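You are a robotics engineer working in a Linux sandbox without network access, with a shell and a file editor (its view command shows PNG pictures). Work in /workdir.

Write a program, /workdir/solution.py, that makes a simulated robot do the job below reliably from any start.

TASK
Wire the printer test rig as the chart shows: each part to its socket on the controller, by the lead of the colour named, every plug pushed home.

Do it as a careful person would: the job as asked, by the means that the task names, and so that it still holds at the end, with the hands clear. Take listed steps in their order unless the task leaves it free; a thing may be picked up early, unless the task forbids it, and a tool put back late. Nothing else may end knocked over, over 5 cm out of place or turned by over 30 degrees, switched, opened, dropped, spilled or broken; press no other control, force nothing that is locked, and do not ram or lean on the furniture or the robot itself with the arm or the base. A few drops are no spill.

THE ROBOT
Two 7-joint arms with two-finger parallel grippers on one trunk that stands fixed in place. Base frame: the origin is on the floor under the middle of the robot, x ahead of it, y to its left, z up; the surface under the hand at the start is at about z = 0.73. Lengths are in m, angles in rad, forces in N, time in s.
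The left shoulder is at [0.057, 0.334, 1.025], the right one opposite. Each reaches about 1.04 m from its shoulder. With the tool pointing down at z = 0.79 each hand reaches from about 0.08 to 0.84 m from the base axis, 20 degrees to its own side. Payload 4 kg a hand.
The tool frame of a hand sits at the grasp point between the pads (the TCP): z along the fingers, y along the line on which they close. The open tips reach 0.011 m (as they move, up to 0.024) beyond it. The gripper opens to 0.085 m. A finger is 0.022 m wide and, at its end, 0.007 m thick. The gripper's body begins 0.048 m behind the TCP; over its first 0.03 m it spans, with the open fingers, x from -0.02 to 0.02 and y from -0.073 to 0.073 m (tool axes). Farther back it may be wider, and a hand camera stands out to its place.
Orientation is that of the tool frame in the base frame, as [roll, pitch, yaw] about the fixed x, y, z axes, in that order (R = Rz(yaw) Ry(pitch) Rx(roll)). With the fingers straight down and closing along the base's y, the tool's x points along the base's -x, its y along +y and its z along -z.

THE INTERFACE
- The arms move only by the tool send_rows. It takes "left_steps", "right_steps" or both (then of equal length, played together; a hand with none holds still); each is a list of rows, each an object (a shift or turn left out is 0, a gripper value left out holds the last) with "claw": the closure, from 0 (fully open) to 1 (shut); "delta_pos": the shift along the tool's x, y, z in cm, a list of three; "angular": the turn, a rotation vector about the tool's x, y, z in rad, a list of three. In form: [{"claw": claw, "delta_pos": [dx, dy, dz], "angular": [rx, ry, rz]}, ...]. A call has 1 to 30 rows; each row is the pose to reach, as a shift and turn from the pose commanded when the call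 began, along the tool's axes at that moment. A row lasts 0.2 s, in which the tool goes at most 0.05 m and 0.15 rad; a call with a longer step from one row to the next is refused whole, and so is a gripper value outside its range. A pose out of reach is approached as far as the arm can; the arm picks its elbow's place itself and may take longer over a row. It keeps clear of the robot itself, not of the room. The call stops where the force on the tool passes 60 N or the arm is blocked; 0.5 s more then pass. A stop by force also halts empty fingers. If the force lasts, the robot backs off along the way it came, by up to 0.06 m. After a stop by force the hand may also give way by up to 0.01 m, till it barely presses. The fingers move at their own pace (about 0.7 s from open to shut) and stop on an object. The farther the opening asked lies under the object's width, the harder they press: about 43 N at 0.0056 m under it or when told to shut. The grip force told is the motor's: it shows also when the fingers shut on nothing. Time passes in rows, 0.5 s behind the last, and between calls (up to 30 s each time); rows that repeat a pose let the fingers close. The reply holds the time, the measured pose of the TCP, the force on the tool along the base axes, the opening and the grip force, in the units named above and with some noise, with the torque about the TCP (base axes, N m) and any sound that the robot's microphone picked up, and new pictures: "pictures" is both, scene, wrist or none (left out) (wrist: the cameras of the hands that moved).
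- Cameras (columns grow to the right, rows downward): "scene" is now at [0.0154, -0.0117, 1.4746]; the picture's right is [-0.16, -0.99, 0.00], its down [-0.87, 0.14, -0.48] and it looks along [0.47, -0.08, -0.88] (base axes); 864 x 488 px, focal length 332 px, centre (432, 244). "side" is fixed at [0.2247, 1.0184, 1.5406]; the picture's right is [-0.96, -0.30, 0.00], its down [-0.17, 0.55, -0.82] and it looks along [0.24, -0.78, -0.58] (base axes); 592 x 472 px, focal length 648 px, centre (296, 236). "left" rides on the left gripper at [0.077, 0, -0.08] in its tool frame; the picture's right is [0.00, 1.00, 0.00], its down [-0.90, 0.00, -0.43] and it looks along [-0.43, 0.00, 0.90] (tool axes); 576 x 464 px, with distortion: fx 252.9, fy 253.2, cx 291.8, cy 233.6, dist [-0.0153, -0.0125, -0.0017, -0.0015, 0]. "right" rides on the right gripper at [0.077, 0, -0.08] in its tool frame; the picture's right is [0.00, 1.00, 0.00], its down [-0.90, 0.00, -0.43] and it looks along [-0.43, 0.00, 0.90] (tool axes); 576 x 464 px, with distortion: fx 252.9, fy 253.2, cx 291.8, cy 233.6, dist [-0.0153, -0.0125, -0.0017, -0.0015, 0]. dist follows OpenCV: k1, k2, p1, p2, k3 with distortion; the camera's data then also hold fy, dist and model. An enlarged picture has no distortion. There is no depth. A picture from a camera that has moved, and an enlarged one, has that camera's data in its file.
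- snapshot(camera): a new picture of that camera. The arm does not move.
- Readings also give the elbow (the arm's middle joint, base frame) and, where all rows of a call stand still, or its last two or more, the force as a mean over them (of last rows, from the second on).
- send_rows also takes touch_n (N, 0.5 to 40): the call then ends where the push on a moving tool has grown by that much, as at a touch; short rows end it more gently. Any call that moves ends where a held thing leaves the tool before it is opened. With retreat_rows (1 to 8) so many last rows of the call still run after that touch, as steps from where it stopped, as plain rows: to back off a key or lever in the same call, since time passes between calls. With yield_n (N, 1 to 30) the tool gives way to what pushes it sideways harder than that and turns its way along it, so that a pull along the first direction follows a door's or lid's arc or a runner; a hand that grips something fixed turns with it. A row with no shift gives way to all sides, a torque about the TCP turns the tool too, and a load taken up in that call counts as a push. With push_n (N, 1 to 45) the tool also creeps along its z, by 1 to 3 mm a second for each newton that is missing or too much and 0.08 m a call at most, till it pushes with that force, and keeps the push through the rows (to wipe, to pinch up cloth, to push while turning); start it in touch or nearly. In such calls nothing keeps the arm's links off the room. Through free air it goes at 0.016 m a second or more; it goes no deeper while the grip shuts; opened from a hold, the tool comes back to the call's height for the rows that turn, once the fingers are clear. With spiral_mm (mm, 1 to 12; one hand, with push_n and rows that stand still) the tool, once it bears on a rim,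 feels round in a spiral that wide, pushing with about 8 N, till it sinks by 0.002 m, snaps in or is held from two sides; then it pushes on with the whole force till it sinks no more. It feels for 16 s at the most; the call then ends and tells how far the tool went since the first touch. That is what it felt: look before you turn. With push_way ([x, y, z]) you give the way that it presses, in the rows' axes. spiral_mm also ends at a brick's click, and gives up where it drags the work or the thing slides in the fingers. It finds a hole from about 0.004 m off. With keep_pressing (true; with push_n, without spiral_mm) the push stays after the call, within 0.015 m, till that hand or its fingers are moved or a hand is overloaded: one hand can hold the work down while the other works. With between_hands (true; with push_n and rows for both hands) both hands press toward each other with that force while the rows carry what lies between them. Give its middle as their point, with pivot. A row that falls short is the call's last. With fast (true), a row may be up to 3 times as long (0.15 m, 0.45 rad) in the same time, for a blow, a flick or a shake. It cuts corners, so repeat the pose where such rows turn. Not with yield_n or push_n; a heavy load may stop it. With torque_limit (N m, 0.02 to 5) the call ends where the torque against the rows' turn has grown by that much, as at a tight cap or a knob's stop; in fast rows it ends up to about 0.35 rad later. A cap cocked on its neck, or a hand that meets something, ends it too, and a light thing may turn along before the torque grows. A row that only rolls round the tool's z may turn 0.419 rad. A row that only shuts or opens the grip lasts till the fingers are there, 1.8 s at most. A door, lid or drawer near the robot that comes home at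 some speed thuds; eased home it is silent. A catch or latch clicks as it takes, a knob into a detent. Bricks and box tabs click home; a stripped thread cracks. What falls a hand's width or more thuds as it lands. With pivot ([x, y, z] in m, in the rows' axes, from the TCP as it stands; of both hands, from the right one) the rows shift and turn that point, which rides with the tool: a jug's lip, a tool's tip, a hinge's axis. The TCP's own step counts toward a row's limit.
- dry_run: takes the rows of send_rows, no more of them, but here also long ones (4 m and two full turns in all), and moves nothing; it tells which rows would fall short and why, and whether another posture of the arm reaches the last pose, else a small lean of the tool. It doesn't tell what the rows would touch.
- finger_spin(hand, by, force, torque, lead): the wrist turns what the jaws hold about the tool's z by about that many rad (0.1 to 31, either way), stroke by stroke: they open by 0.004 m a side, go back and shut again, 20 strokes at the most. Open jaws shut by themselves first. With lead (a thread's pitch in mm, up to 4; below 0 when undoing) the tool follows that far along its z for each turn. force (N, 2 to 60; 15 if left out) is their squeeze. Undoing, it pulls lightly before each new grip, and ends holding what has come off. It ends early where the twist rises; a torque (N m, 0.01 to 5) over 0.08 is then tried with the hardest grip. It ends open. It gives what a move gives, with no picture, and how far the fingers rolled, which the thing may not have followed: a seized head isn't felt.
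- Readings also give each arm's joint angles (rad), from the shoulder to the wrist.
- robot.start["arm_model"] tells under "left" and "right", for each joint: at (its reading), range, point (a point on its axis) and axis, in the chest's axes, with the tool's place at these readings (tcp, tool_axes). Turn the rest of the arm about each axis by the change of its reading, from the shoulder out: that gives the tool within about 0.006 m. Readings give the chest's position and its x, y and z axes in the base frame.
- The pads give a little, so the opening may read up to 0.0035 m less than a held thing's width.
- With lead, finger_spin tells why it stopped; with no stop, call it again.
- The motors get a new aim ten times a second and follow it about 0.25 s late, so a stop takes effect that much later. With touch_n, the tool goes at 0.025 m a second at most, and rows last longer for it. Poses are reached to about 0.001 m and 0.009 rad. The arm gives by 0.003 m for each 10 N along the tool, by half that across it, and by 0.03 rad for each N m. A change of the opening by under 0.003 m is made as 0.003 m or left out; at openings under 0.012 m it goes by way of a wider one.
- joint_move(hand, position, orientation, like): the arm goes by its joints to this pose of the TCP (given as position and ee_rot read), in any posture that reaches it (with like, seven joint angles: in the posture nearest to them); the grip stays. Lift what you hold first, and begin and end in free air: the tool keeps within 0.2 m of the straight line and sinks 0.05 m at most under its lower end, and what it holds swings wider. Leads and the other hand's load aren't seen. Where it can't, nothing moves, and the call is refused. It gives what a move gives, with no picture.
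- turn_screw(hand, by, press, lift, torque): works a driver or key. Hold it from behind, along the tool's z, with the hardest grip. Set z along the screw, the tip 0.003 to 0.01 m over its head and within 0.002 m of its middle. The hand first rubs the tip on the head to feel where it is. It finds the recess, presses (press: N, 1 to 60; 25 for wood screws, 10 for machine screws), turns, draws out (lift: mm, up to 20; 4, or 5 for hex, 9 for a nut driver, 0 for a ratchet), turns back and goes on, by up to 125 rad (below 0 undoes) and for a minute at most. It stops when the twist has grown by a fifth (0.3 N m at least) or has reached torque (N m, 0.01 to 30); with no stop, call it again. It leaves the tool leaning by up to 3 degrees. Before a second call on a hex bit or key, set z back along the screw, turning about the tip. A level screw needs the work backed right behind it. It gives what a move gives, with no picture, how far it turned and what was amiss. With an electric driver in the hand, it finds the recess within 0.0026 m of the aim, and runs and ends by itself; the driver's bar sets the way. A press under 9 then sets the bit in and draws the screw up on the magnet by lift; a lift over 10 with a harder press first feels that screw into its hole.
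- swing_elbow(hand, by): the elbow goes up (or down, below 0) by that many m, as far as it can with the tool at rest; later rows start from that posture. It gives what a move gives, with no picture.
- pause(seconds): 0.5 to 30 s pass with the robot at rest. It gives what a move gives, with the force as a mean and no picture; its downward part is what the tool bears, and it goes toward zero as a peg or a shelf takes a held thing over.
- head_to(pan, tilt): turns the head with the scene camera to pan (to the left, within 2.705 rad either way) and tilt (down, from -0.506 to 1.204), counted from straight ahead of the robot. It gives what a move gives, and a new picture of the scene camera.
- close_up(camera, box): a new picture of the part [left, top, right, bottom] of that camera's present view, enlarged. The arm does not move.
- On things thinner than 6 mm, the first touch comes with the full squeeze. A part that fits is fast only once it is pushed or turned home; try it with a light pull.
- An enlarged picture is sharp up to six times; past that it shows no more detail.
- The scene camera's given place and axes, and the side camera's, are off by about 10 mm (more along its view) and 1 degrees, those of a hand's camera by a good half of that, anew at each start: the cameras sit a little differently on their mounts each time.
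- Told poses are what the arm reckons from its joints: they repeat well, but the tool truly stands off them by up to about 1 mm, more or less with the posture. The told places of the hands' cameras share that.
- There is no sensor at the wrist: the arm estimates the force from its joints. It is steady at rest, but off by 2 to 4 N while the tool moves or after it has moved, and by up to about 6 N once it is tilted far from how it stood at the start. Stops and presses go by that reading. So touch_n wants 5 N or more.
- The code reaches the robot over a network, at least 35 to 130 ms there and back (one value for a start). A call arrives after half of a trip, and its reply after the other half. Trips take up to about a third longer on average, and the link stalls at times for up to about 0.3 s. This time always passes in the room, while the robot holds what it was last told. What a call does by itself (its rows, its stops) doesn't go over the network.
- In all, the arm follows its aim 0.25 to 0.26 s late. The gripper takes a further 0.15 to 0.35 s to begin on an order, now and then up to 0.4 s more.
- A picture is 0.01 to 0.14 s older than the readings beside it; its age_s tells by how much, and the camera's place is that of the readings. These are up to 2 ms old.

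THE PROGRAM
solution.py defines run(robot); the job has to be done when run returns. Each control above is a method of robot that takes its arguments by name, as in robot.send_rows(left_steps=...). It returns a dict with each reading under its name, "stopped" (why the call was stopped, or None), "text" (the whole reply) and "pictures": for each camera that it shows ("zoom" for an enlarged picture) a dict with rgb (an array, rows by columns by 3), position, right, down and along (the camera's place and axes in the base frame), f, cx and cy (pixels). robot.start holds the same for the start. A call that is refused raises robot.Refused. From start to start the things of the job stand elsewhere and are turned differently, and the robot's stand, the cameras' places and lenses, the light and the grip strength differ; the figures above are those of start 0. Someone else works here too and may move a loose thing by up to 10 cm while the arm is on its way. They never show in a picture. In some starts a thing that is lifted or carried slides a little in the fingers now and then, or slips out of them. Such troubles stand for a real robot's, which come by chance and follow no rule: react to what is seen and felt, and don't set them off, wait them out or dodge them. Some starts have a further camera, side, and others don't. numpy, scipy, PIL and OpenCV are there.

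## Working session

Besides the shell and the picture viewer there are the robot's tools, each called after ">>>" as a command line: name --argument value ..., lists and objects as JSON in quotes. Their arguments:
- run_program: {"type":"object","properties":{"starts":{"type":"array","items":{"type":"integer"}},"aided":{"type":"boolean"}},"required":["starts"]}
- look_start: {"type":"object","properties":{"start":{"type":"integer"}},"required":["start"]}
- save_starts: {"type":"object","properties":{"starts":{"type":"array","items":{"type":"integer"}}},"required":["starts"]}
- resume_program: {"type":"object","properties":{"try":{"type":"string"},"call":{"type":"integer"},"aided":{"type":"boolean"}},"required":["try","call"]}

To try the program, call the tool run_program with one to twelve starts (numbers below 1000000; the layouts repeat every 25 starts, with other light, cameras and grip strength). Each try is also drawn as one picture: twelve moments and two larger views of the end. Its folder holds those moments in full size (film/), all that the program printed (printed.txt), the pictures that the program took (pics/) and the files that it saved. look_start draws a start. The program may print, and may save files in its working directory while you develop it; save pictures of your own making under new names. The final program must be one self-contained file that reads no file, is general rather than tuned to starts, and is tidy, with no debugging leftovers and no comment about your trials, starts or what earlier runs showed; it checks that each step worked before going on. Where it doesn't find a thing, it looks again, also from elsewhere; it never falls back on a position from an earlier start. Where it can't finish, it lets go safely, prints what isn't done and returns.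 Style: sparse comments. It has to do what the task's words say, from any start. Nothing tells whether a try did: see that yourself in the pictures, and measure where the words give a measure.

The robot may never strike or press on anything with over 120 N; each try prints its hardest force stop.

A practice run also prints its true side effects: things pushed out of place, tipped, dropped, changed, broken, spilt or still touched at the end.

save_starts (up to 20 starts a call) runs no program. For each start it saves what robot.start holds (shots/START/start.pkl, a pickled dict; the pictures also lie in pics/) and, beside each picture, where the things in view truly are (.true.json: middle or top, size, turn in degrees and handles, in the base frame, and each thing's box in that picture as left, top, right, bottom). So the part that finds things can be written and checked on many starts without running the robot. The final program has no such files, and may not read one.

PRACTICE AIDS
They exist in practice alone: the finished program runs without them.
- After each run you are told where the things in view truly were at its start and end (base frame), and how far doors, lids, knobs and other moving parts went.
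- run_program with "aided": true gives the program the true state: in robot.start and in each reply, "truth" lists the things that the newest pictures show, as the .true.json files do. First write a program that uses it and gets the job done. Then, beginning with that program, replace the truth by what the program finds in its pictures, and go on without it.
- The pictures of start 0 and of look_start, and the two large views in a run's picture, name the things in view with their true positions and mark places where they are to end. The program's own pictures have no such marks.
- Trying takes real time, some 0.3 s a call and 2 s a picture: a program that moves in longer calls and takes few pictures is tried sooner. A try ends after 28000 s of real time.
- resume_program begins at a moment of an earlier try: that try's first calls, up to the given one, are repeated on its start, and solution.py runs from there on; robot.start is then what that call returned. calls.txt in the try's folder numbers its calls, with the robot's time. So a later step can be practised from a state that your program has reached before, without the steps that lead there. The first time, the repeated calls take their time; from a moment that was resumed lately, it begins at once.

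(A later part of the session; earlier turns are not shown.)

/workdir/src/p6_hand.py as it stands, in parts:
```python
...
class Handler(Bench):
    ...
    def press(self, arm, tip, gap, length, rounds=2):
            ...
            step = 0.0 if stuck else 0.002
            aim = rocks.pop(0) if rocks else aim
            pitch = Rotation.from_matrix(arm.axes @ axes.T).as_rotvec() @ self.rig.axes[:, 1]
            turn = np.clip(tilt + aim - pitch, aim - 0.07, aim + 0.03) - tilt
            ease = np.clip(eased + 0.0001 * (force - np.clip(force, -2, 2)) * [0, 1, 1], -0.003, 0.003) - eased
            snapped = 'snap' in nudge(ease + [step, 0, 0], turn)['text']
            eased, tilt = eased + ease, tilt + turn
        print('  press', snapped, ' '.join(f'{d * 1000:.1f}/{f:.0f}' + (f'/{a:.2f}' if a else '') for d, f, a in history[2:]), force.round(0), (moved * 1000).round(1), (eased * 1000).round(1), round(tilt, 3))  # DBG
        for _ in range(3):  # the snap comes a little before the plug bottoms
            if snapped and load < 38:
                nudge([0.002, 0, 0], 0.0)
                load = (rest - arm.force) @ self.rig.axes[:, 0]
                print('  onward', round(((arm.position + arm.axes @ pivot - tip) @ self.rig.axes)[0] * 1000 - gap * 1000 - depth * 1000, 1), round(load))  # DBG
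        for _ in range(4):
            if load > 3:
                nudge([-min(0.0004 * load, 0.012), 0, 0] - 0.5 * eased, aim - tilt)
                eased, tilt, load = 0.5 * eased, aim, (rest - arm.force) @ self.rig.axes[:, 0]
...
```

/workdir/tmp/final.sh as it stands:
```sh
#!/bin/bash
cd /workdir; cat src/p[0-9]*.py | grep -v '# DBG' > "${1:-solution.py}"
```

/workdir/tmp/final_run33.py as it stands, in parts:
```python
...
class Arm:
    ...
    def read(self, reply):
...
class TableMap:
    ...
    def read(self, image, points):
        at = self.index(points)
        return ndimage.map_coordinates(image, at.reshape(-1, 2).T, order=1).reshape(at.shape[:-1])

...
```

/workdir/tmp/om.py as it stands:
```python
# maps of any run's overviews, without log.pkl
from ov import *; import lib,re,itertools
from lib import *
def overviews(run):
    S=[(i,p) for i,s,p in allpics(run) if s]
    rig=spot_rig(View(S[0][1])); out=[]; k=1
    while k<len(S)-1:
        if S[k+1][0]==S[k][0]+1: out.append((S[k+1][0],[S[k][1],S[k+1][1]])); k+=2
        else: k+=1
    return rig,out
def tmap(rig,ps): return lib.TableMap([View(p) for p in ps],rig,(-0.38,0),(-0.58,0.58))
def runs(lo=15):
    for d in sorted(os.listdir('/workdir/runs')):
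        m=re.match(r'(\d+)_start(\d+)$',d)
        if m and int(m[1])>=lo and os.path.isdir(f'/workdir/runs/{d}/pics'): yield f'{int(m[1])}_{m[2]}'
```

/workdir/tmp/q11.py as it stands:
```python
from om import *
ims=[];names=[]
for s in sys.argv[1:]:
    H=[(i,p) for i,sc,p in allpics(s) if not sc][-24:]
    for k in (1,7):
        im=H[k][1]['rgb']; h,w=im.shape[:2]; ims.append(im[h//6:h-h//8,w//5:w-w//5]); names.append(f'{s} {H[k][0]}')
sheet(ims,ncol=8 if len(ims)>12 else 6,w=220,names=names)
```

```bash
cd /workdir/tmp; grep -n -B9 -A10 "slipped" ../runs/036_start27/out.txt | cut -c1-210; grep -l "slipped" ../runs/*/out.txt; cat ../runs/03[34]*/printed.txt | sort | uniq -c
```

```text
21-  onward 0.5 28
22-  onward 0.5 31
23-  gap controller X -0.2 -0.5 0.94
24-ends {'blue': [(-0.114, -0.094, 0.3), (-0.131, -0.02, 0.3)], 'red': [(-0.095, 0.118, 0.5)], 'green': [(-0.133, 0.312, -0.0), (-0.135, 0.4, 0.1)], 'yellow': [(-0.146, -0.291, -0.0), (-0.145, -0.366, -0.0)], '
25-red: from [-0.095  0.118] to X motor cost 1.07 call 107 order rgbpyo
26-  pick red [-0.0954  0.1183  0.007 ] h 0.52 p 0.00 r 0.00 score 0.94 room [0.06 0.06] [0.06 0.06] right lean 0.0 twist 0.00
27-  grip open 0.0179 F [0.11 0.52 0.1 ] offset [-1.7 -0.2 20. ] score 0.85 dh -0.002
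28-   # 119 send_rows heard: thud | stopped in row 5 (right hand): the held thing left the tool; the commanded pose is now the measured one
29-  carried stopped in row 5 (right hand): the held thing left the tool; the commanded pose is now the measured one [-2.2  1.5  0.7] 0.0
30:Setback: the red plug slipped out of the fingers
31:TROUBLE the red plug slipped out of the fingers call 121 
32-ends {'blue': [(-0.114, -0.094, 0.3), (-0.131, -0.02, 0.3)], 'red': [(-0.052, 0.137, 0.4)], 'green': [(-0.133, 0.312, -0.0), (-0.135, 0.4, 0.1)], 'yellow': [(-0.146, -0.291, -0.0), (-0.145, -0.366, -0.0)], '
33-red: from [-0.052  0.137] to X motor cost 1.06 call 125 order rgbpyo
34-  pick red [-0.052   0.1385  0.007 ] h 0.45 p 0.00 r 0.00 score 0.94 room [0.06 0.06] [0.06 0.06] right lean 0.0 twist 0.00
35-  grip open 0.0179 F [-0.65  1.47  0.6 ] offset [-2.4 -0.7 19.3] score 0.79 dh 0.001
36-  carried None [-1.7  0.3  0.8] 0.0179
37-  line up X motor seen True hole [ 0.  -0.8  0. ] slid [-0.2 -0.6 -0.  -0.  -1.6] share 0.88
38-   # 152 send_rows heard: snap
39-  press True 1.2/2 2.5/3 4.0/5 4.5/6 7.3/5 7.6/7 8.5/11 8.7/12 9.1/14 13.2/12 [-12.  -1.  -3.] [15.2 -0.5  0.7] [ 0.   0.  -0.1] -0.025
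40-  onward 0.0 14
41-  onward 0.1 17
../runs/017_start8/out.txt
../runs/018_start1/out.txt
../runs/021_start11/out.txt
../runs/022_start83/out.txt
../runs/036_start27/out.txt
     13 All six leads are wired and every plug is home.
      2 Setback: the fingers met something beside the blue plug
```

```bash
cd /workdir; sed -i 's/for _ in range(3):  # the snap comes a little before the plug bottoms/for _ in range(2):  # the snap can come a little before the plug bottoms/' src/p6_hand.py; bash tmp/final.sh; cp solution.py tmp/final_run37.py; diff tmp/final_run33.py solution.py; grep -c "DBG\|_tb\|pickle\|open(" solution.py; awk 'length>120' solution.py | wc -l; python3 -c "import ast;ast.parse(open('solution.py').read())"; md5sum solution.py
```

```text
1234a1235,1238
>         for _ in range(2):  # the snap can come a little before the plug bottoms
>             if snapped and load < 38:
>                 nudge([0.002, 0, 0], 0.0)
>                 load = (rest - arm.force) @ self.rig.axes[:, 0]
0
0
776610eac1b986ccd714a6a43dd9bc2f  solution.py
```

>>> run_program --starts '[2000,2028,2056,2085,2111,2138,2165,2194,2220,2247,2273,2276]'

```text
start 2000: the program ran to its end; ended at 1024 s after 661 calls; force stops 0; side effects: none; picture: runs/037_start2000/film.png
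truly, at the start (base frame, m): blue test lead middle [0.53, -0.053, 0.733]; blue lead plug middle [0.629, -0.017, 0.737], turned -91.0 degrees; blue lead plug middle [0.627, -0.093, 0.737], turned -91.0 degrees; red test lead middle [0.476, 0.11, 0.733]; red lead plug middle [0.582, 0.128, 0.737], turned -101.0 degrees; red lead plug middle [0.567, 0.053, 0.737], turned -101.0 degrees; green test lead middle [0.426, 0.314, 0.733]; green lead plug middle [0.507, 0.384, 0.737], turned -70.0 degrees; green lead plug middle [0.533, 0.313, 0.737], turned -70.0 degrees; yellow test lead middle [0.516, -0.3, 0.733]; yellow lead plug middle [0.62, -0.275, 0.737], turned -97.0 degrees; yellow lead plug middle [0.61, -0.351, 0.737], turned -97.0 degrees; purple test lead middle [0.5, -0.185, 0.733]; purple lead plug middle [0.603, -0.158, 0.737], turned -97.0 degrees; purple lead plug middle [0.595, -0.234, 0.737], turned -97.0 degrees; orange test lead middle [0.437, 0.224, 0.733]
truly, at the end (base frame, m): blue test lead middle [0.603, 0.227, 0.755]; blue lead plug middle [0.678, 0.12, 0.762], turned -90.0 degrees; blue lead plug middle [0.678, 0.335, 0.758], turned -90.0 degrees; red test lead middle [0.599, 0.152, 0.745]; red lead plug middle [0.68, 0.264, 0.762], turned -90.0 degrees; red lead plug middle [0.679, 0.04, 0.762], turned -91.0 degrees; green test lead middle [0.594, 0.134, 0.75]; green lead plug middle [0.68, 0.08, 0.762], turned -90.0 degrees; green lead plug middle [0.68, 0.194, 0.762], turned -90.0 degrees; yellow test lead middle [0.597, -0.099, 0.748]; yellow lead plug middle [0.679, -0.155, 0.762], turned -90.0 degrees; yellow lead plug middle [0.679, -0.04, 0.762], turned -90.0 degrees; purple test lead middle [0.6, -0.113, 0.744]; purple lead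 plug middle [0.679, 0.0, 0.762], turned -90.0 degrees; purple lead plug middle [0.679, -0.225, 0.762], turned -90.0 degrees; orange test lead middle [0.601, -0.187, 0.755]
All six leads are wired and every plug is home.

start 2028: the program ran to its end; ended at 1140 s after 750 calls; force stops 0; side effects: none; picture: runs/037_start2028/film.png
truly, at the start (base frame, m): blue test lead middle [0.772, 0.075, 0.735]; blue lead plug middle [0.674, 0.096, 0.737], turned 55.0 degrees; blue lead plug middle [0.71, 0.163, 0.737], turned 56.0 degrees; red test lead middle [0.761, -0.012, 0.734]; red lead plug middle [0.645, -0.024, 0.737], turned 80.0 degrees; red lead plug middle [0.681, 0.04, 0.738], turned 85.0 degrees; green test lead middle [0.709, -0.34, 0.733]; green lead plug middle [0.603, -0.33, 0.737], turned 64.0 degrees; green lead plug middle [0.637, -0.261, 0.737], turned 64.0 degrees; yellow test lead middle [0.757, 0.428, 0.733]; yellow lead plug middle [0.651, 0.425, 0.737], turned 71.0 degrees; yellow lead plug middle [0.676, 0.497, 0.737], turned 71.0 degrees; purple test lead middle [0.836, 0.242, 0.733]; purple lead plug middle [0.733, 0.214, 0.737], turned 84.0 degrees; purple lead plug middle [0.74, 0.289, 0.737], turned 84.0 degrees; orange test lead middle [0.787, -0.164, 0.733]
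truly, at the end (base frame, m): blue test lead middle [0.647, -0.128, 0.755]; blue lead plug middle [0.572, -0.02, 0.762], turned 90.0 degrees; blue lead plug middle [0.572, -0.235, 0.758], turned 90.0 degrees; red test lead middle [0.651, -0.052, 0.745]; red lead plug middle [0.571, -0.165, 0.762], turned 91.0 degrees; red lead plug middle [0.571, 0.06, 0.762], turned 89.0 degrees; green test lead middle [0.656, -0.034, 0.75]; green lead plug middle [0.571, 0.02, 0.762], turned 90.0 degrees; green lead plug middle [0.571, -0.095, 0.762], turned 91.0 degrees; yellow test lead middle [0.654, 0.198, 0.748]; yellow lead plug middle [0.571, 0.255, 0.762], turned 89.0 degrees; yellow lead plug middle [0.571, 0.14, 0.762], turned 90.0 degrees; purple test lead middle [0.651, 0.213, 0.745]; purple lead plug middle [0.571, 0.1, 0.762], turned 90.0 degrees; purple lead plug middle [0.571, 0.325, 0.762], turned 89.0 degrees; orange test lead middle [0.649, 0.287, 0.758]
All six leads are wired and every plug is home.

start 2056: the program ran to its end; ended at 1119 s after 720 calls; force stops 0; side effects: none; picture: runs/037_start2056/film.png
truly, at the start (base frame, m): blue test lead middle [0.485, -0.153, 0.734]; blue lead plug middle [0.572, -0.082, 0.737], turned -68.0 degrees; blue lead plug middle [0.584, -0.165, 0.738], turned -71.0 degrees; red test lead middle [0.478, 0.018, 0.733]; red lead plug middle [0.581, 0.049, 0.737], turned -94.0 degrees; red lead plug middle [0.575, -0.027, 0.737], turned -94.0 degrees; green test lead middle [0.405, 0.328, 0.733]; green lead plug middle [0.512, 0.319, 0.737], turned -115.0 degrees; green lead plug middle [0.479, 0.25, 0.737], turned -115.0 degrees; yellow test lead middle [0.437, -0.31, 0.733]; yellow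 lead plug middle [0.542, -0.324, 0.737], turned -118.0 degrees; yellow lead plug middle [0.507, -0.391, 0.737], turned -118.0 degrees; purple test lead middle [0.497, -0.228, 0.734]; purple lead plug middle [0.598, -0.197, 0.737], turned -95.0 degrees; purple lead plug middle [0.595, -0.273, 0.737], turned -94.0 degrees; orange test lead middle [0.452, 0.197, 0.733]
truly, at the end (base frame, m): blue test lead middle [0.602, 0.177, 0.756]; blue lead plug middle [0.678, 0.07, 0.762], turned -90.0 degrees; blue lead plug middle [0.678, 0.285, 0.759], turned -90.0 degrees; red test lead middle [0.599, 0.102, 0.745]; red lead plug middle [0.679, 0.214, 0.762], turned -90.0 degrees; red lead plug middle [0.679, -0.01, 0.762], turned -90.0 degrees; green test lead middle [0.595, 0.083, 0.748]; green lead plug middle [0.679, 0.03, 0.762], turned -90.0 degrees; green lead plug middle [0.68, 0.144, 0.762], turned -90.0 degrees; yellow test lead middle [0.595, -0.155, 0.753]; yellow lead plug middle [0.679, -0.205, 0.762], turned -90.0 degrees; yellow lead plug middle [0.679, -0.09, 0.762], turned -90.0 degrees; purple test lead middle [0.603, -0.161, 0.751]; purple lead plug middle [0.679, -0.275, 0.762], turned -91.0 degrees; purple lead plug middle [0.679, -0.05, 0.762], turned -90.0 degrees; orange test lead middle [0.601, -0.239, 0.753]
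All six leads are wired and every plug is home.

start 2085: the program ran to its end; ended at 1130 s after 734 calls; force stops 0; side effects: none; picture: runs/037_start2085/film.png
truly, at the start (base frame, m): blue test lead middle [0.794, 0.127, 0.733]; blue lead plug middle [0.698, 0.086, 0.737], turned 92.0 degrees; blue lead plug middle [0.695, 0.162, 0.737], turned 92.0 degrees; red test lead middle [0.817, -0.08, 0.733]; red lead plug middle [0.71, -0.087, 0.737], turned 73.0 degrees; red lead plug middle [0.732, -0.014, 0.737], turned 73.0 degrees; green test lead middle [0.859, -0.241, 0.733]; green lead plug middle [0.781, -0.314, 0.737], turned 113.0 degrees; green lead plug middle [0.752, -0.244, 0.737], turned 113.0 degrees; yellow test lead middle [0.844, 0.408, 0.733]; yellow lead plug middle [0.755, 0.348, 0.737], turned 103.0 degrees; yellow lead plug middle [0.738, 0.422, 0.737], turned 103.0 degrees; purple test lead middle [0.804, 0.221, 0.733]; purple lead plug middle [0.698, 0.209, 0.737], turned 75.0 degrees; purple lead plug middle [0.718, 0.283, 0.737], turned 75.0 degrees; orange test lead middle [0.785, -0.181, 0.733]
truly, at the end (base frame, m): blue test lead middle [0.698, -0.178, 0.756]; blue lead plug middle [0.622, -0.07, 0.762], turned 89.0 degrees; blue lead plug middle [0.622, -0.285, 0.758], turned 90.0 degrees; red test lead middle [0.701, -0.102, 0.744]; red lead plug middle [0.621, -0.215, 0.762], turned 90.0 degrees; red lead plug middle [0.621, 0.01, 0.762], turned 89.0 degrees; green test lead middle [0.705, -0.083, 0.748]; green lead plug middle [0.621, -0.03, 0.762], turned 90.0 degrees; green lead plug middle [0.621, -0.145, 0.762], turned 91.0 degrees; yellow test lead middle [0.703, 0.148, 0.748];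 yellow lead plug middle [0.621, 0.205, 0.762], turned 90.0 degrees; yellow lead plug middle [0.621, 0.09, 0.762], turned 90.0 degrees; purple test lead middle [0.7, 0.163, 0.744]; purple lead plug middle [0.621, 0.05, 0.762], turned 90.0 degrees; purple lead plug middle [0.621, 0.275, 0.762], turned 89.0 degrees; orange test lead middle [0.696, 0.238, 0.755]
All six leads are wired and every plug is home.

start 2111: the program ran to its end; ended at 1048 s after 649 calls; force stops 0; side effects: none; picture: runs/037_start2111/film.png
truly, at the start (base frame, m): blue test lead middle [0.502, -0.123, 0.733]; blue lead plug middle [0.606, -0.113, 0.737], turned -106.0 degrees; blue lead plug middle [0.586, -0.186, 0.737], turned -106.0 degrees; red test lead middle [0.511, -0.001, 0.733]; red lead plug middle [0.611, 0.038, 0.737], turned -89.0 degrees; red lead plug middle [0.611, -0.038, 0.737], turned -89.0 degrees; green test lead middle [0.484, 0.273, 0.733]; green lead plug middle [0.587, 0.3, 0.737], turned -96.0 degrees; green lead plug middle [0.58, 0.225, 0.737], turned -96.0 degrees; yellow test lead middle [0.482, -0.427, 0.733]; yellow lead plug middle [0.57, -0.368, 0.737], turned -77.0 degrees; yellow lead plug middle [0.587, -0.442, 0.737], turned -77.0 degrees; purple test lead middle [0.474, -0.275, 0.733]; purple lead plug middle [0.57, -0.228, 0.737], turned -85.0 degrees; purple lead plug middle [0.577, -0.304, 0.737], turned -85.0 degrees; orange test lead middle [0.476, 0.157, 0.733]
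truly, at the end (base frame, m): blue test lead middle [0.603, 0.127, 0.754]; blue lead plug middle [0.678, 0.02, 0.762], turned -90.0 degrees; blue lead plug middle [0.677, 0.235, 0.757], turned -90.0 degrees; red test lead middle [0.599, 0.052, 0.745]; red lead plug middle [0.679, 0.164, 0.762], turned -90.0 degrees; red lead plug middle [0.679, -0.06, 0.762], turned -90.0 degrees; green test lead middle [0.594, 0.034, 0.75]; green lead plug middle [0.679, -0.02, 0.762], turned -90.0 degrees; green lead plug middle [0.679, 0.094, 0.762], turned -90.0 degrees; yellow test lead middle [0.597, -0.198, 0.748]; yellow lead plug middle [0.679, -0.255, 0.762], turned -91.0 degrees; yellow lead plug middle [0.679, -0.14, 0.762], turned -90.0 degrees; purple test lead middle [0.599, -0.213, 0.744]; purple lead plug middle [0.679, -0.1, 0.762], turned -89.0 degrees; purple lead plug middle [0.679, -0.325, 0.762], turned -90.0 degrees; orange test lead middle [0.601, -0.287, 0.755]
All six leads are wired and every plug is home.

start 2138: the program ran to its end; ended at 1035 s after 677 calls; force stops 0; side effects: none; picture: runs/037_start2138/film.png
truly, at the start (base frame, m): blue test lead middle [0.515, -0.071, 0.735]; blue lead plug middle [0.597, -0.004, 0.737], turned -73.0 degrees; blue lead plug middle [0.618, -0.076, 0.737], turned -73.0 degrees; red test lead middle [0.474, 0.102, 0.733]; red lead plug middle [0.574, 0.141, 0.737], turned -90.0 degrees; red lead plug middle [0.574, 0.065, 0.737], turned -90.0 degrees; green test lead middle [0.501, 0.353, 0.733]; green lead plug middle [0.576, 0.429, 0.737], turned -65.0 degrees; green lead plug middle [0.608, 0.359, 0.737], turned -65.0 degrees; yellow test lead middle [0.502, -0.351,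 0.733]; yellow lead plug middle [0.592, -0.294, 0.737], turned -79.0 degrees; yellow lead plug middle [0.607, -0.368, 0.737], turned -79.0 degrees; purple test lead middle [0.507, -0.159, 0.734]; purple lead plug middle [0.611, -0.144, 0.737], turned -103.0 degrees; purple lead plug middle [0.598, -0.217, 0.737], turned -100.0 degrees; orange test lead middle [0.467, 0.243, 0.733]
truly, at the end (base frame, m): blue test lead middle [0.603, 0.227, 0.755]; blue lead plug middle [0.678, 0.12, 0.762], turned -90.0 degrees; blue lead plug middle [0.678, 0.335, 0.758], turned -90.0 degrees; red test lead middle [0.599, 0.152, 0.745]; red lead plug middle [0.68, 0.265, 0.762], turned -90.0 degrees; red lead plug middle [0.679, 0.04, 0.762], turned -90.0 degrees; green test lead middle [0.594, 0.134, 0.75]; green lead plug middle [0.679, 0.08, 0.762], turned -90.0 degrees; green lead plug middle [0.68, 0.194, 0.762], turned -90.0 degrees; yellow test lead middle [0.597, -0.098, 0.748]; yellow lead plug middle [0.679, -0.155, 0.762], turned -90.0 degrees; yellow lead plug middle [0.679, -0.04, 0.762], turned -90.0 degrees; purple test lead middle [0.599, -0.113, 0.745]; purple lead plug middle [0.679, 0.0, 0.762], turned -90.0 degrees; purple lead plug middle [0.679, -0.225, 0.762], turned -90.0 degrees; orange test lead middle [0.601, -0.188, 0.755]
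All six leads are wired and every plug is home.

start 2165: the program ran to its end; ended at 954 s after 647 calls; force stops 0; side effects: none; picture: runs/037_start2165/film.png
truly, at the start (base frame, m): blue test lead middle [0.472, -0.026, 0.733]; blue lead plug middle [0.559, 0.033, 0.737], turned -77.0 degrees; blue lead plug middle [0.576, -0.041, 0.737], turned -77.0 degrees; red test lead middle [0.515, 0.147, 0.733]; red lead plug middle [0.613, 0.19, 0.737], turned -87.0 degrees; red lead plug middle [0.618, 0.114, 0.737], turned -87.0 degrees; green test lead middle [0.442, 0.349, 0.733]; green lead plug middle [0.507, 0.434, 0.737], turned -58.0 degrees; green lead plug middle [0.547, 0.369, 0.737], turned -58.0 degrees; yellow test lead middle [0.506, -0.313, 0.733]; yellow lead plug middle [0.57, -0.227, 0.737], turned -57.0 degrees; yellow lead plug middle [0.611, -0.291, 0.737], turned -57.0 degrees; purple test lead middle [0.475, -0.152, 0.733]; purple lead plug middle [0.561, -0.089, 0.737], turned -75.0 degrees; purple lead plug middle [0.581, -0.162, 0.737], turned -75.0 degrees; orange test lead middle [0.442, 0.238, 0.733]
truly, at the end (base frame, m): blue test lead middle [0.602, 0.277, 0.755]; blue lead plug middle [0.678, 0.17, 0.762], turned -90.0 degrees; blue lead plug middle [0.678, 0.385, 0.758], turned -90.0 degrees; red test lead middle [0.599, 0.202, 0.745]; red lead plug middle [0.68, 0.315, 0.762], turned -90.0 degrees; red lead plug middle [0.679, 0.09, 0.762], turned -90.0 degrees; green test lead middle [0.595, 0.183, 0.748]; green lead plug middle [0.68, 0.13, 0.762], turned -90.0 degrees; green lead plug middle [0.679, 0.244, 0.762], turned -89.0 degrees; yellow test lead middle [0.597, -0.048, 0.748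]; yellow lead plug middle [0.679, -0.105, 0.762], turned -90.0 degrees; yellow lead plug middle [0.679, 0.01, 0.762], turned -90.0 degrees; purple test lead middle [0.599, -0.064, 0.744]; purple lead plug middle [0.679, 0.049, 0.762], turned -89.0 degrees; purple lead plug middle [0.679, -0.175, 0.762], turned -90.0 degrees; orange test lead middle [0.601, -0.137, 0.755]
All six leads are wired and every plug is home.

start 2194: the program ran to its end; ended at 1082 s after 693 calls; force stops 0; side effects: none; picture: runs/037_start2194/film.png
truly, at the start (base frame, m): blue test lead middle [0.522, -0.196, 0.733]; blue lead plug middle [0.625, -0.175, 0.737], turned -100.0 degrees; blue lead plug middle [0.612, -0.25, 0.737], turned -100.0 degrees; red test lead middle [0.488, -0.005, 0.733]; red lead plug middle [0.591, -0.035, 0.737], turned -127.0 degrees; red lead plug middle [0.546, -0.095, 0.737], turned -127.0 degrees; green test lead middle [0.509, 0.197, 0.733]; green lead plug middle [0.589, 0.269, 0.737], turned -69.0 degrees; green lead plug middle [0.616, 0.198, 0.737], turned -69.0 degrees; yellow test lead middle [0.469, -0.526, 0.733]; yellow lead plug middle [0.537, -0.443, 0.737], turned -60.0 degrees; yellow lead plug middle [0.575, -0.509, 0.737], turned -60.0 degrees; purple test lead middle [0.42, -0.243, 0.733]; purple lead plug middle [0.519, -0.202, 0.737], turned -88.0 degrees; purple lead plug middle [0.521, -0.278, 0.737], turned -89.0 degrees; orange test lead middle [0.48, 0.094, 0.733]
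truly, at the end (base frame, m): blue test lead middle [0.602, 0.076, 0.755]; blue lead plug middle [0.678, -0.03, 0.762], turned -90.0 degrees; blue lead plug middle [0.678, 0.185, 0.758], turned -90.0 degrees; red test lead middle [0.598, 0.003, 0.745]; red lead plug middle [0.679, 0.114, 0.762], turned -90.0 degrees; red lead plug middle [0.679, -0.11, 0.762], turned -91.0 degrees; green test lead middle [0.594, -0.016, 0.749]; green lead plug middle [0.679, -0.071, 0.762], turned -90.0 degrees; green lead plug middle [0.679, 0.044, 0.762], turned -90.0 degrees; yellow test lead middle [0.596, -0.248, 0.748]; yellow lead plug middle [0.679, -0.305, 0.762], turned -91.0 degrees; yellow lead plug middle [0.679, -0.19, 0.762], turned -90.0 degrees; purple test lead middle [0.599, -0.263, 0.744]; purple lead plug middle [0.679, -0.15, 0.762], turned -90.0 degrees; purple lead plug middle [0.679, -0.375, 0.762], turned -90.0 degrees; orange test lead middle [0.6, -0.338, 0.755]
Setback: the red plug slipped out of the fingers
All six leads are wired and every plug is home.

start 2220: the program ran to its end; ended at 1187 s after 755 calls; force stops 0; side effects: none; picture: runs/037_start2220/film.png
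truly, at the start (base frame, m): blue test lead middle [0.777, 0.104, 0.733]; blue lead plug middle [0.677, 0.071, 0.737], turned 88.0 degrees; blue lead plug middle [0.681, 0.147, 0.737], turned 88.0 degrees; red test lead middle [0.786, -0.048, 0.733]; red lead plug middle [0.68, -0.06, 0.737], turned 76.0 degrees; red lead plug middle [0.699, 0.014, 0.737], turned 76.0 degrees; green test lead middle [0.865, -0.228, 0.734]; green lead plug middle [0.812, -0.318, 0.737], turned 125.0 degrees; green lead plug middle [0.761, -0.26, 0.737], turned 130.0 degrees; yellow test lead middle [0.803, 0.323, 0.734]; yellow lead plug middle [0.702, 0.352, 0.737], turned 54.0 degrees; yellow lead plug middle [0.743, 0.413, 0.737], turned 53.0 degrees; purple test lead middle [0.811, 0.286, 0.733]; purple lead plug middle [0.721, 0.227, 0.737], turned 103.0 degrees; purple lead plug middle [0.708, 0.296, 0.737], turned 108.0 degrees; orange test lead middle [0.868, -0.199, 0.734]
truly, at the end (base frame, m): blue test lead middle [0.698, -0.178, 0.755]; blue lead plug middle [0.622, -0.07, 0.762], turned 89.0 degrees; blue lead plug middle [0.622, -0.285, 0.758], turned 90.0 degrees; red test lead middle [0.701, -0.102, 0.745]; red lead plug middle [0.621, -0.215, 0.762], turned 90.0 degrees; red lead plug middle [0.621, 0.01, 0.762], turned 90.0 degrees; green test lead middle [0.705, -0.084, 0.748]; green lead plug middle [0.621, -0.03, 0.762], turned 89.0 degrees; green lead plug middle [0.621, -0.145, 0.762], turned 91.0 degrees; yellow test lead middle [0.704, 0.157, 0.751]; yellow lead plug middle [0.621, 0.205, 0.762], turned 89.0 degrees; yellow lead plug middle [0.621, 0.09, 0.762], turned 90.0 degrees; purple test lead middle [0.696, 0.161, 0.751]; purple lead plug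 middle [0.621, 0.275, 0.762], turned 89.0 degrees; purple lead plug middle [0.621, 0.05, 0.762], turned 90.0 degrees; orange test lead middle [0.699, 0.239, 0.753]
All six leads are wired and every plug is home.

start 2247: the program ran to its end; ended at 1064 s after 694 calls; force stops 0; side effects: none; picture: runs/037_start2247/film.png
truly, at the start (base frame, m): blue test lead middle [0.805, 0.144, 0.733]; blue lead plug middle [0.741, 0.063, 0.737], turned 119.0 degrees; blue lead plug middle [0.7, 0.128, 0.737], turned 118.0 degrees; red test lead middle [0.787, -0.06, 0.733]; red lead plug middle [0.687, -0.098, 0.737], turned 90.0 degrees; red lead plug middle [0.687, -0.022, 0.737], turned 90.0 degrees; green test lead middle [0.787, -0.35, 0.733]; green lead plug middle [0.681, -0.339, 0.737], turned 63.0 degrees; green lead plug middle [0.715, -0.271, 0.737], turned 63.0 degrees; yellow test lead middle [0.817, 0.324, 0.733]; yellow lead plug middle [0.711, 0.334, 0.737], turned 64.0 degrees; yellow lead plug middle [0.744, 0.402, 0.737], turned 64.0 degrees; purple test lead middle [0.83, 0.19, 0.734]; purple lead plug middle [0.724, 0.184, 0.737], turned 72.0 degrees; purple lead plug middle [0.746, 0.256, 0.737], turned 73.0 degrees; orange test lead middle [0.786, -0.171, 0.733]
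truly, at the end (base frame, m): blue test lead middle [0.698, -0.178, 0.756]; blue lead plug middle [0.622, -0.07, 0.762], turned 90.0 degrees; blue lead plug middle [0.622, -0.285, 0.758], turned 90.0 degrees; red test lead middle [0.701, -0.102, 0.744]; red lead plug middle [0.621, -0.215, 0.762], turned 90.0 degrees; red lead plug middle [0.621, 0.01, 0.762], turned 90.0 degrees; green test lead middle [0.705, -0.084, 0.748]; green lead plug middle [0.621, -0.03, 0.762], turned 90.0 degrees; green lead plug middle [0.621, -0.145, 0.762], turned 91.0 degrees; yellow test lead middle [0.703, 0.148, 0.748]; yellow lead plug middle [0.621, 0.205, 0.762], turned 90.0 degrees; yellow lead plug middle [0.621, 0.09, 0.762], turned 90.0 degrees; purple test lead middle [0.7, 0.163, 0.744]; purple lead plug middle [0.621, 0.05, 0.762], turned 90.0 degrees; purple lead plug middle [0.621, 0.275, 0.762], turned 90.0 degrees; orange test lead middle [0.699, 0.238, 0.755]
All six leads are wired and every plug is home.

start 2273: the program ran to its end; ended at 1103 s after 709 calls; force stops 0; side effects: none; picture: runs/037_start2273/film.png
truly, at the start (base frame, m): blue test lead middle [0.826, 0.108, 0.733]; blue lead plug middle [0.725, 0.08, 0.737], turned 85.0 degrees; blue lead plug middle [0.732, 0.155, 0.737], turned 85.0 degrees; red test lead middle [0.792, -0.024, 0.733]; red lead plug middle [0.705, -0.088, 0.737], turned 105.0 degrees; red lead plug middle [0.685, -0.014, 0.737], turned 105.0 degrees; green test lead middle [0.793, -0.313, 0.733]; green lead plug middle [0.695, -0.356, 0.737], turned 93.0 degrees; green lead plug middle [0.691, -0.28, 0.737], turned 93.0 degrees; yellow test lead middle [0.854, 0.3, 0.733]; yellow lead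 plug middle [0.764, 0.243, 0.737], turned 101.0 degrees; yellow lead plug middle [0.749, 0.318, 0.737], turned 101.0 degrees; purple test lead middle [0.776, 0.288, 0.74]; purple lead plug middle [0.683, 0.24, 0.737], turned 96.0 degrees; purple lead plug middle [0.675, 0.316, 0.737], turned 96.0 degrees; orange test lead middle [0.835, -0.179, 0.733]
truly, at the end (base frame, m): blue test lead middle [0.698, -0.178, 0.756]; blue lead plug middle [0.622, -0.07, 0.762], turned 89.0 degrees; blue lead plug middle [0.622, -0.285, 0.758], turned 90.0 degrees; red test lead middle [0.701, -0.103, 0.744]; red lead plug middle [0.621, -0.215, 0.762], turned 90.0 degrees; red lead plug middle [0.621, 0.01, 0.762], turned 89.0 degrees; green test lead middle [0.705, -0.084, 0.748]; green lead plug middle [0.621, -0.03, 0.762], turned 89.0 degrees; green lead plug middle [0.621, -0.145, 0.762], turned 91.0 degrees; yellow test lead middle [0.717, 0.147, 0.745]; yellow lead plug middle [0.621, 0.09, 0.762], turned 90.0 degrees; yellow lead plug middle [0.621, 0.205, 0.762], turned 89.0 degrees; purple test lead middle [0.7, 0.163, 0.747]; purple lead plug middle [0.621, 0.05, 0.762], turned 90.0 degrees; purple lead plug middle [0.621, 0.275, 0.762], turned 89.0 degrees; orange test lead middle [0.699, 0.238, 0.757]
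All six leads are wired and every plug is home.

start 2276: the program ran to its end; ended at 1092 s after 717 calls; force stops 0; side effects: none; picture: runs/037_start2276/film.png
truly, at the start (base frame, m): blue test lead middle [0.813, 0.081, 0.733]; blue lead plug middle [0.708, 0.076, 0.737], turned 72.0 degrees; blue lead plug middle [0.732, 0.148, 0.737], turned 72.0 degrees; red test lead middle [0.805, 0.012, 0.735]; red lead plug middle [0.747, -0.078, 0.737], turned 126.0 degrees; red lead plug middle [0.702, -0.017, 0.737], turned 126.0 degrees; green test lead middle [0.807, -0.346, 0.733]; green lead plug middle [0.704, -0.316, 0.737], turned 53.0 degrees; green lead plug middle [0.749, -0.255, 0.737], turned 53.0 degrees; yellow test lead middle [0.865, 0.31, 0.733]; yellow lead plug middle [0.782, 0.244, 0.737], turned 107.0 degrees; yellow lead plug middle [0.759, 0.317, 0.737], turned 107.0 degrees; purple test lead middle [0.784, 0.277, 0.74]; purple lead plug middle [0.693, 0.222, 0.737], turned 99.0 degrees; purple lead plug middle [0.681, 0.297, 0.737], turned 99.0 degrees; orange test lead middle [0.779, -0.188, 0.733]
truly, at the end (base frame, m): blue test lead middle [0.698, -0.178, 0.755]; blue lead plug middle [0.622, -0.07, 0.762], turned 90.0 degrees; blue lead plug middle [0.622, -0.285, 0.758], turned 90.0 degrees; red test lead middle [0.701, -0.103, 0.745]; red lead plug middle [0.621, -0.215, 0.762], turned 90.0 degrees; red lead plug middle [0.621, 0.01, 0.762], turned 89.0 degrees; green test lead middle [0.705, -0.084, 0.748]; green lead plug middle [0.621, -0.03, 0.762], turned 90.0 degrees; green lead plug middle [0.621, -0.145, 0.762], turned 91.0 degrees; yellow test lead middle [0.703, 0.148, 0.748]; yellow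 lead plug middle [0.621, 0.205, 0.762], turned 89.0 degrees; yellow lead plug middle [0.621, 0.09, 0.762], turned 90.0 degrees; purple test lead middle [0.7, 0.164, 0.746]; purple lead plug middle [0.621, 0.05, 0.762], turned 90.0 degrees; purple lead plug middle [0.621, 0.275, 0.762], turned 90.0 degrees; orange test lead middle [0.699, 0.237, 0.756]
All six leads are wired and every plug is home.
```

```bash
cd /workdir/tmp; md5sum ../solution.py final_run37.py; python3 q11.py 37_2000 37_2028 37_2056 37_2085 37_2111 37_2138 37_2165 37_2194 37_2220 37_2247 37_2273 37_2276; cat ../runs/037*/printed.txt | sort | uniq -c; wc ../solution.py
```

```text
776610eac1b986ccd714a6a43dd9bc2f  ../solution.py
776610eac1b986ccd714a6a43dd9bc2f  final_run37.py
     12 All six leads are wired and every plug is home.
      1 Setback: the red plug slipped out of the fingers
 1773 10779 92545 ../solution.py
```

View /workdir/tmp/a.png

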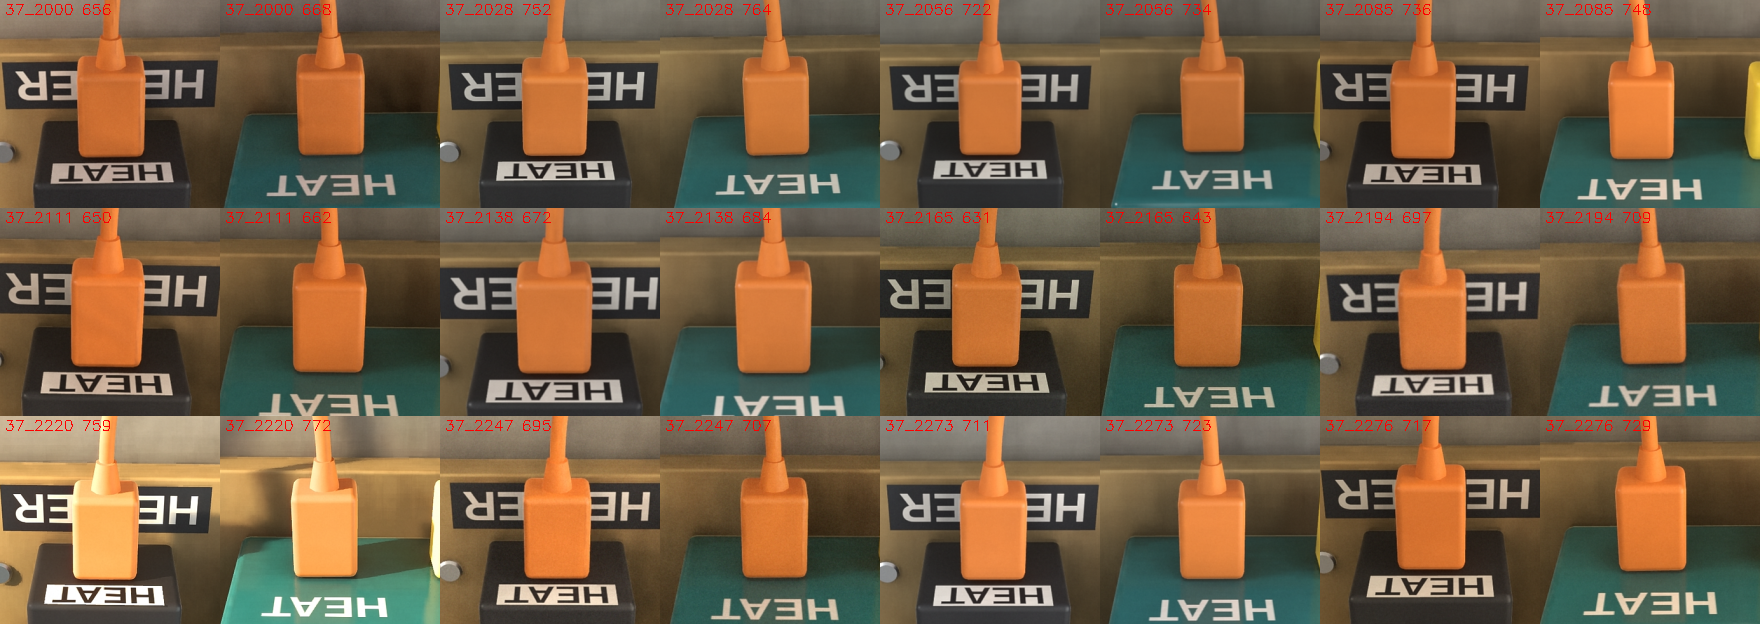

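```bash
cd /workdir; cat tmp/q11.py; ls runs | tail -15; grep -n -i -E "DBG|start [0-9]|trial|open\(|imwrite|np\.save|pickle" solution.py | head -20; sed -n 1,80p solution.py
```

```text
from om import *
ims=[];names=[]
for s in sys.argv[1:]:
    H=[(i,p) for i,sc,p in allpics(s) if not sc][-24:]
    for k in (1,7):
        im=H[k][1]['rgb']; h,w=im.shape[:2]; ims.append(im[h//6:h-h//8,w//5:w-w//5]); names.append(f'{s} {H[k][0]}')
sheet(ims,ncol=8 if len(ims)>12 else 6,w=220,names=names)
036_start27
036_start614
036_start902
037_start2000
037_start2028
037_start2056
037_start2085
037_start2111
037_start2138
037_start2165
037_start2194
037_start2220
037_start2247
037_start2273
037_start2276
"""Wires the printer test rig: each lead is walked to its part and its controller socket, one plug at a time."""
import itertools
from collections import namedtuple

import cv2
import numpy as np
from scipy import ndimage
from scipy.optimize import least_squares
from scipy.spatial.transform import Rotation

TABLE = 0.73
UP = np.array([0.0, 0.0, 1.0])


class Trouble(Exception):
    """A step did not work."""


class Hemmed(Trouble):
    """Something is in the way of a plug."""


class Missing(Trouble):
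    """A plug is not where it was seen."""


def wrap(angle):
    return (angle + np.pi) % (2 * np.pi) - np.pi


def direction(heading):
    return np.array([np.cos(heading), np.sin(heading), 0.0])


def turned(heading):
    return Rotation.from_rotvec(heading * UP).as_matrix()


def hand_axes(heading, lean=0.0, roll=0.0):
    """Tool axes with the camera looking along `heading` and the fingers tipped that way by `lean`."""
    return Rotation.from_euler('ZXY', [heading, roll, np.pi - lean]).as_matrix()


# ---------------------------------------------------------------- cameras

class View:
    """A pinhole picture. `mount` corrects the told camera pose: a turn and a shift in the camera's axes."""

    def __init__(self, picture, mount=None):
        self.rgb = picture.get('rgb')
        self.f = picture['f']
        self.centre = np.array([picture['cx'], picture['cy']]) - 0.5
        u, _, vt = np.linalg.svd(np.column_stack([picture['right'], picture['down'], picture['along']]))
        self.told = u @ vt, np.array(picture['position'], float)
        self.remount(np.zeros(6) if mount is None else mount)

    def remount(self, mount):
        axes, position = self.told
        self.axes = axes @ Rotation.from_rotvec(mount[:3]).as_matrix()
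        self.position = position + axes @ mount[3:]
        return self

    def project(self, points):
        q = (np.asarray(points) - self.position) @ self.axes
        return self.centre + self.f * q[..., :2] / np.maximum(q[..., 2:], 1e-3)

    def cast(self, pixels, z):
        """Where the rays of these pixels meet the level plane at height z."""
        xy = (np.asarray(pixels, float) - self.centre) / self.f
        rays = np.concatenate([xy, np.ones_like(xy[..., :1])], -1) @ self.axes.T
        return self.position + rays * (z - self.position[2]) / np.minimum(rays[..., 2:], -1e-3)

    def covers(self, points, margin=0):
        uv = self.project(points)
        return np.all((uv >= margin) & (uv <= np.array(self.rgb.shape[1::-1]) - 1 - margin), -1)

    def region(self, points):
        hull = cv2.convexHull(np.clip(self.project(points), -1e4, 1e4).astype(np.int32))
        return cv2.fillConvexPoly(np.zeros(self.rgb.shape[:2], np.uint8), hull, 1) > 0
```

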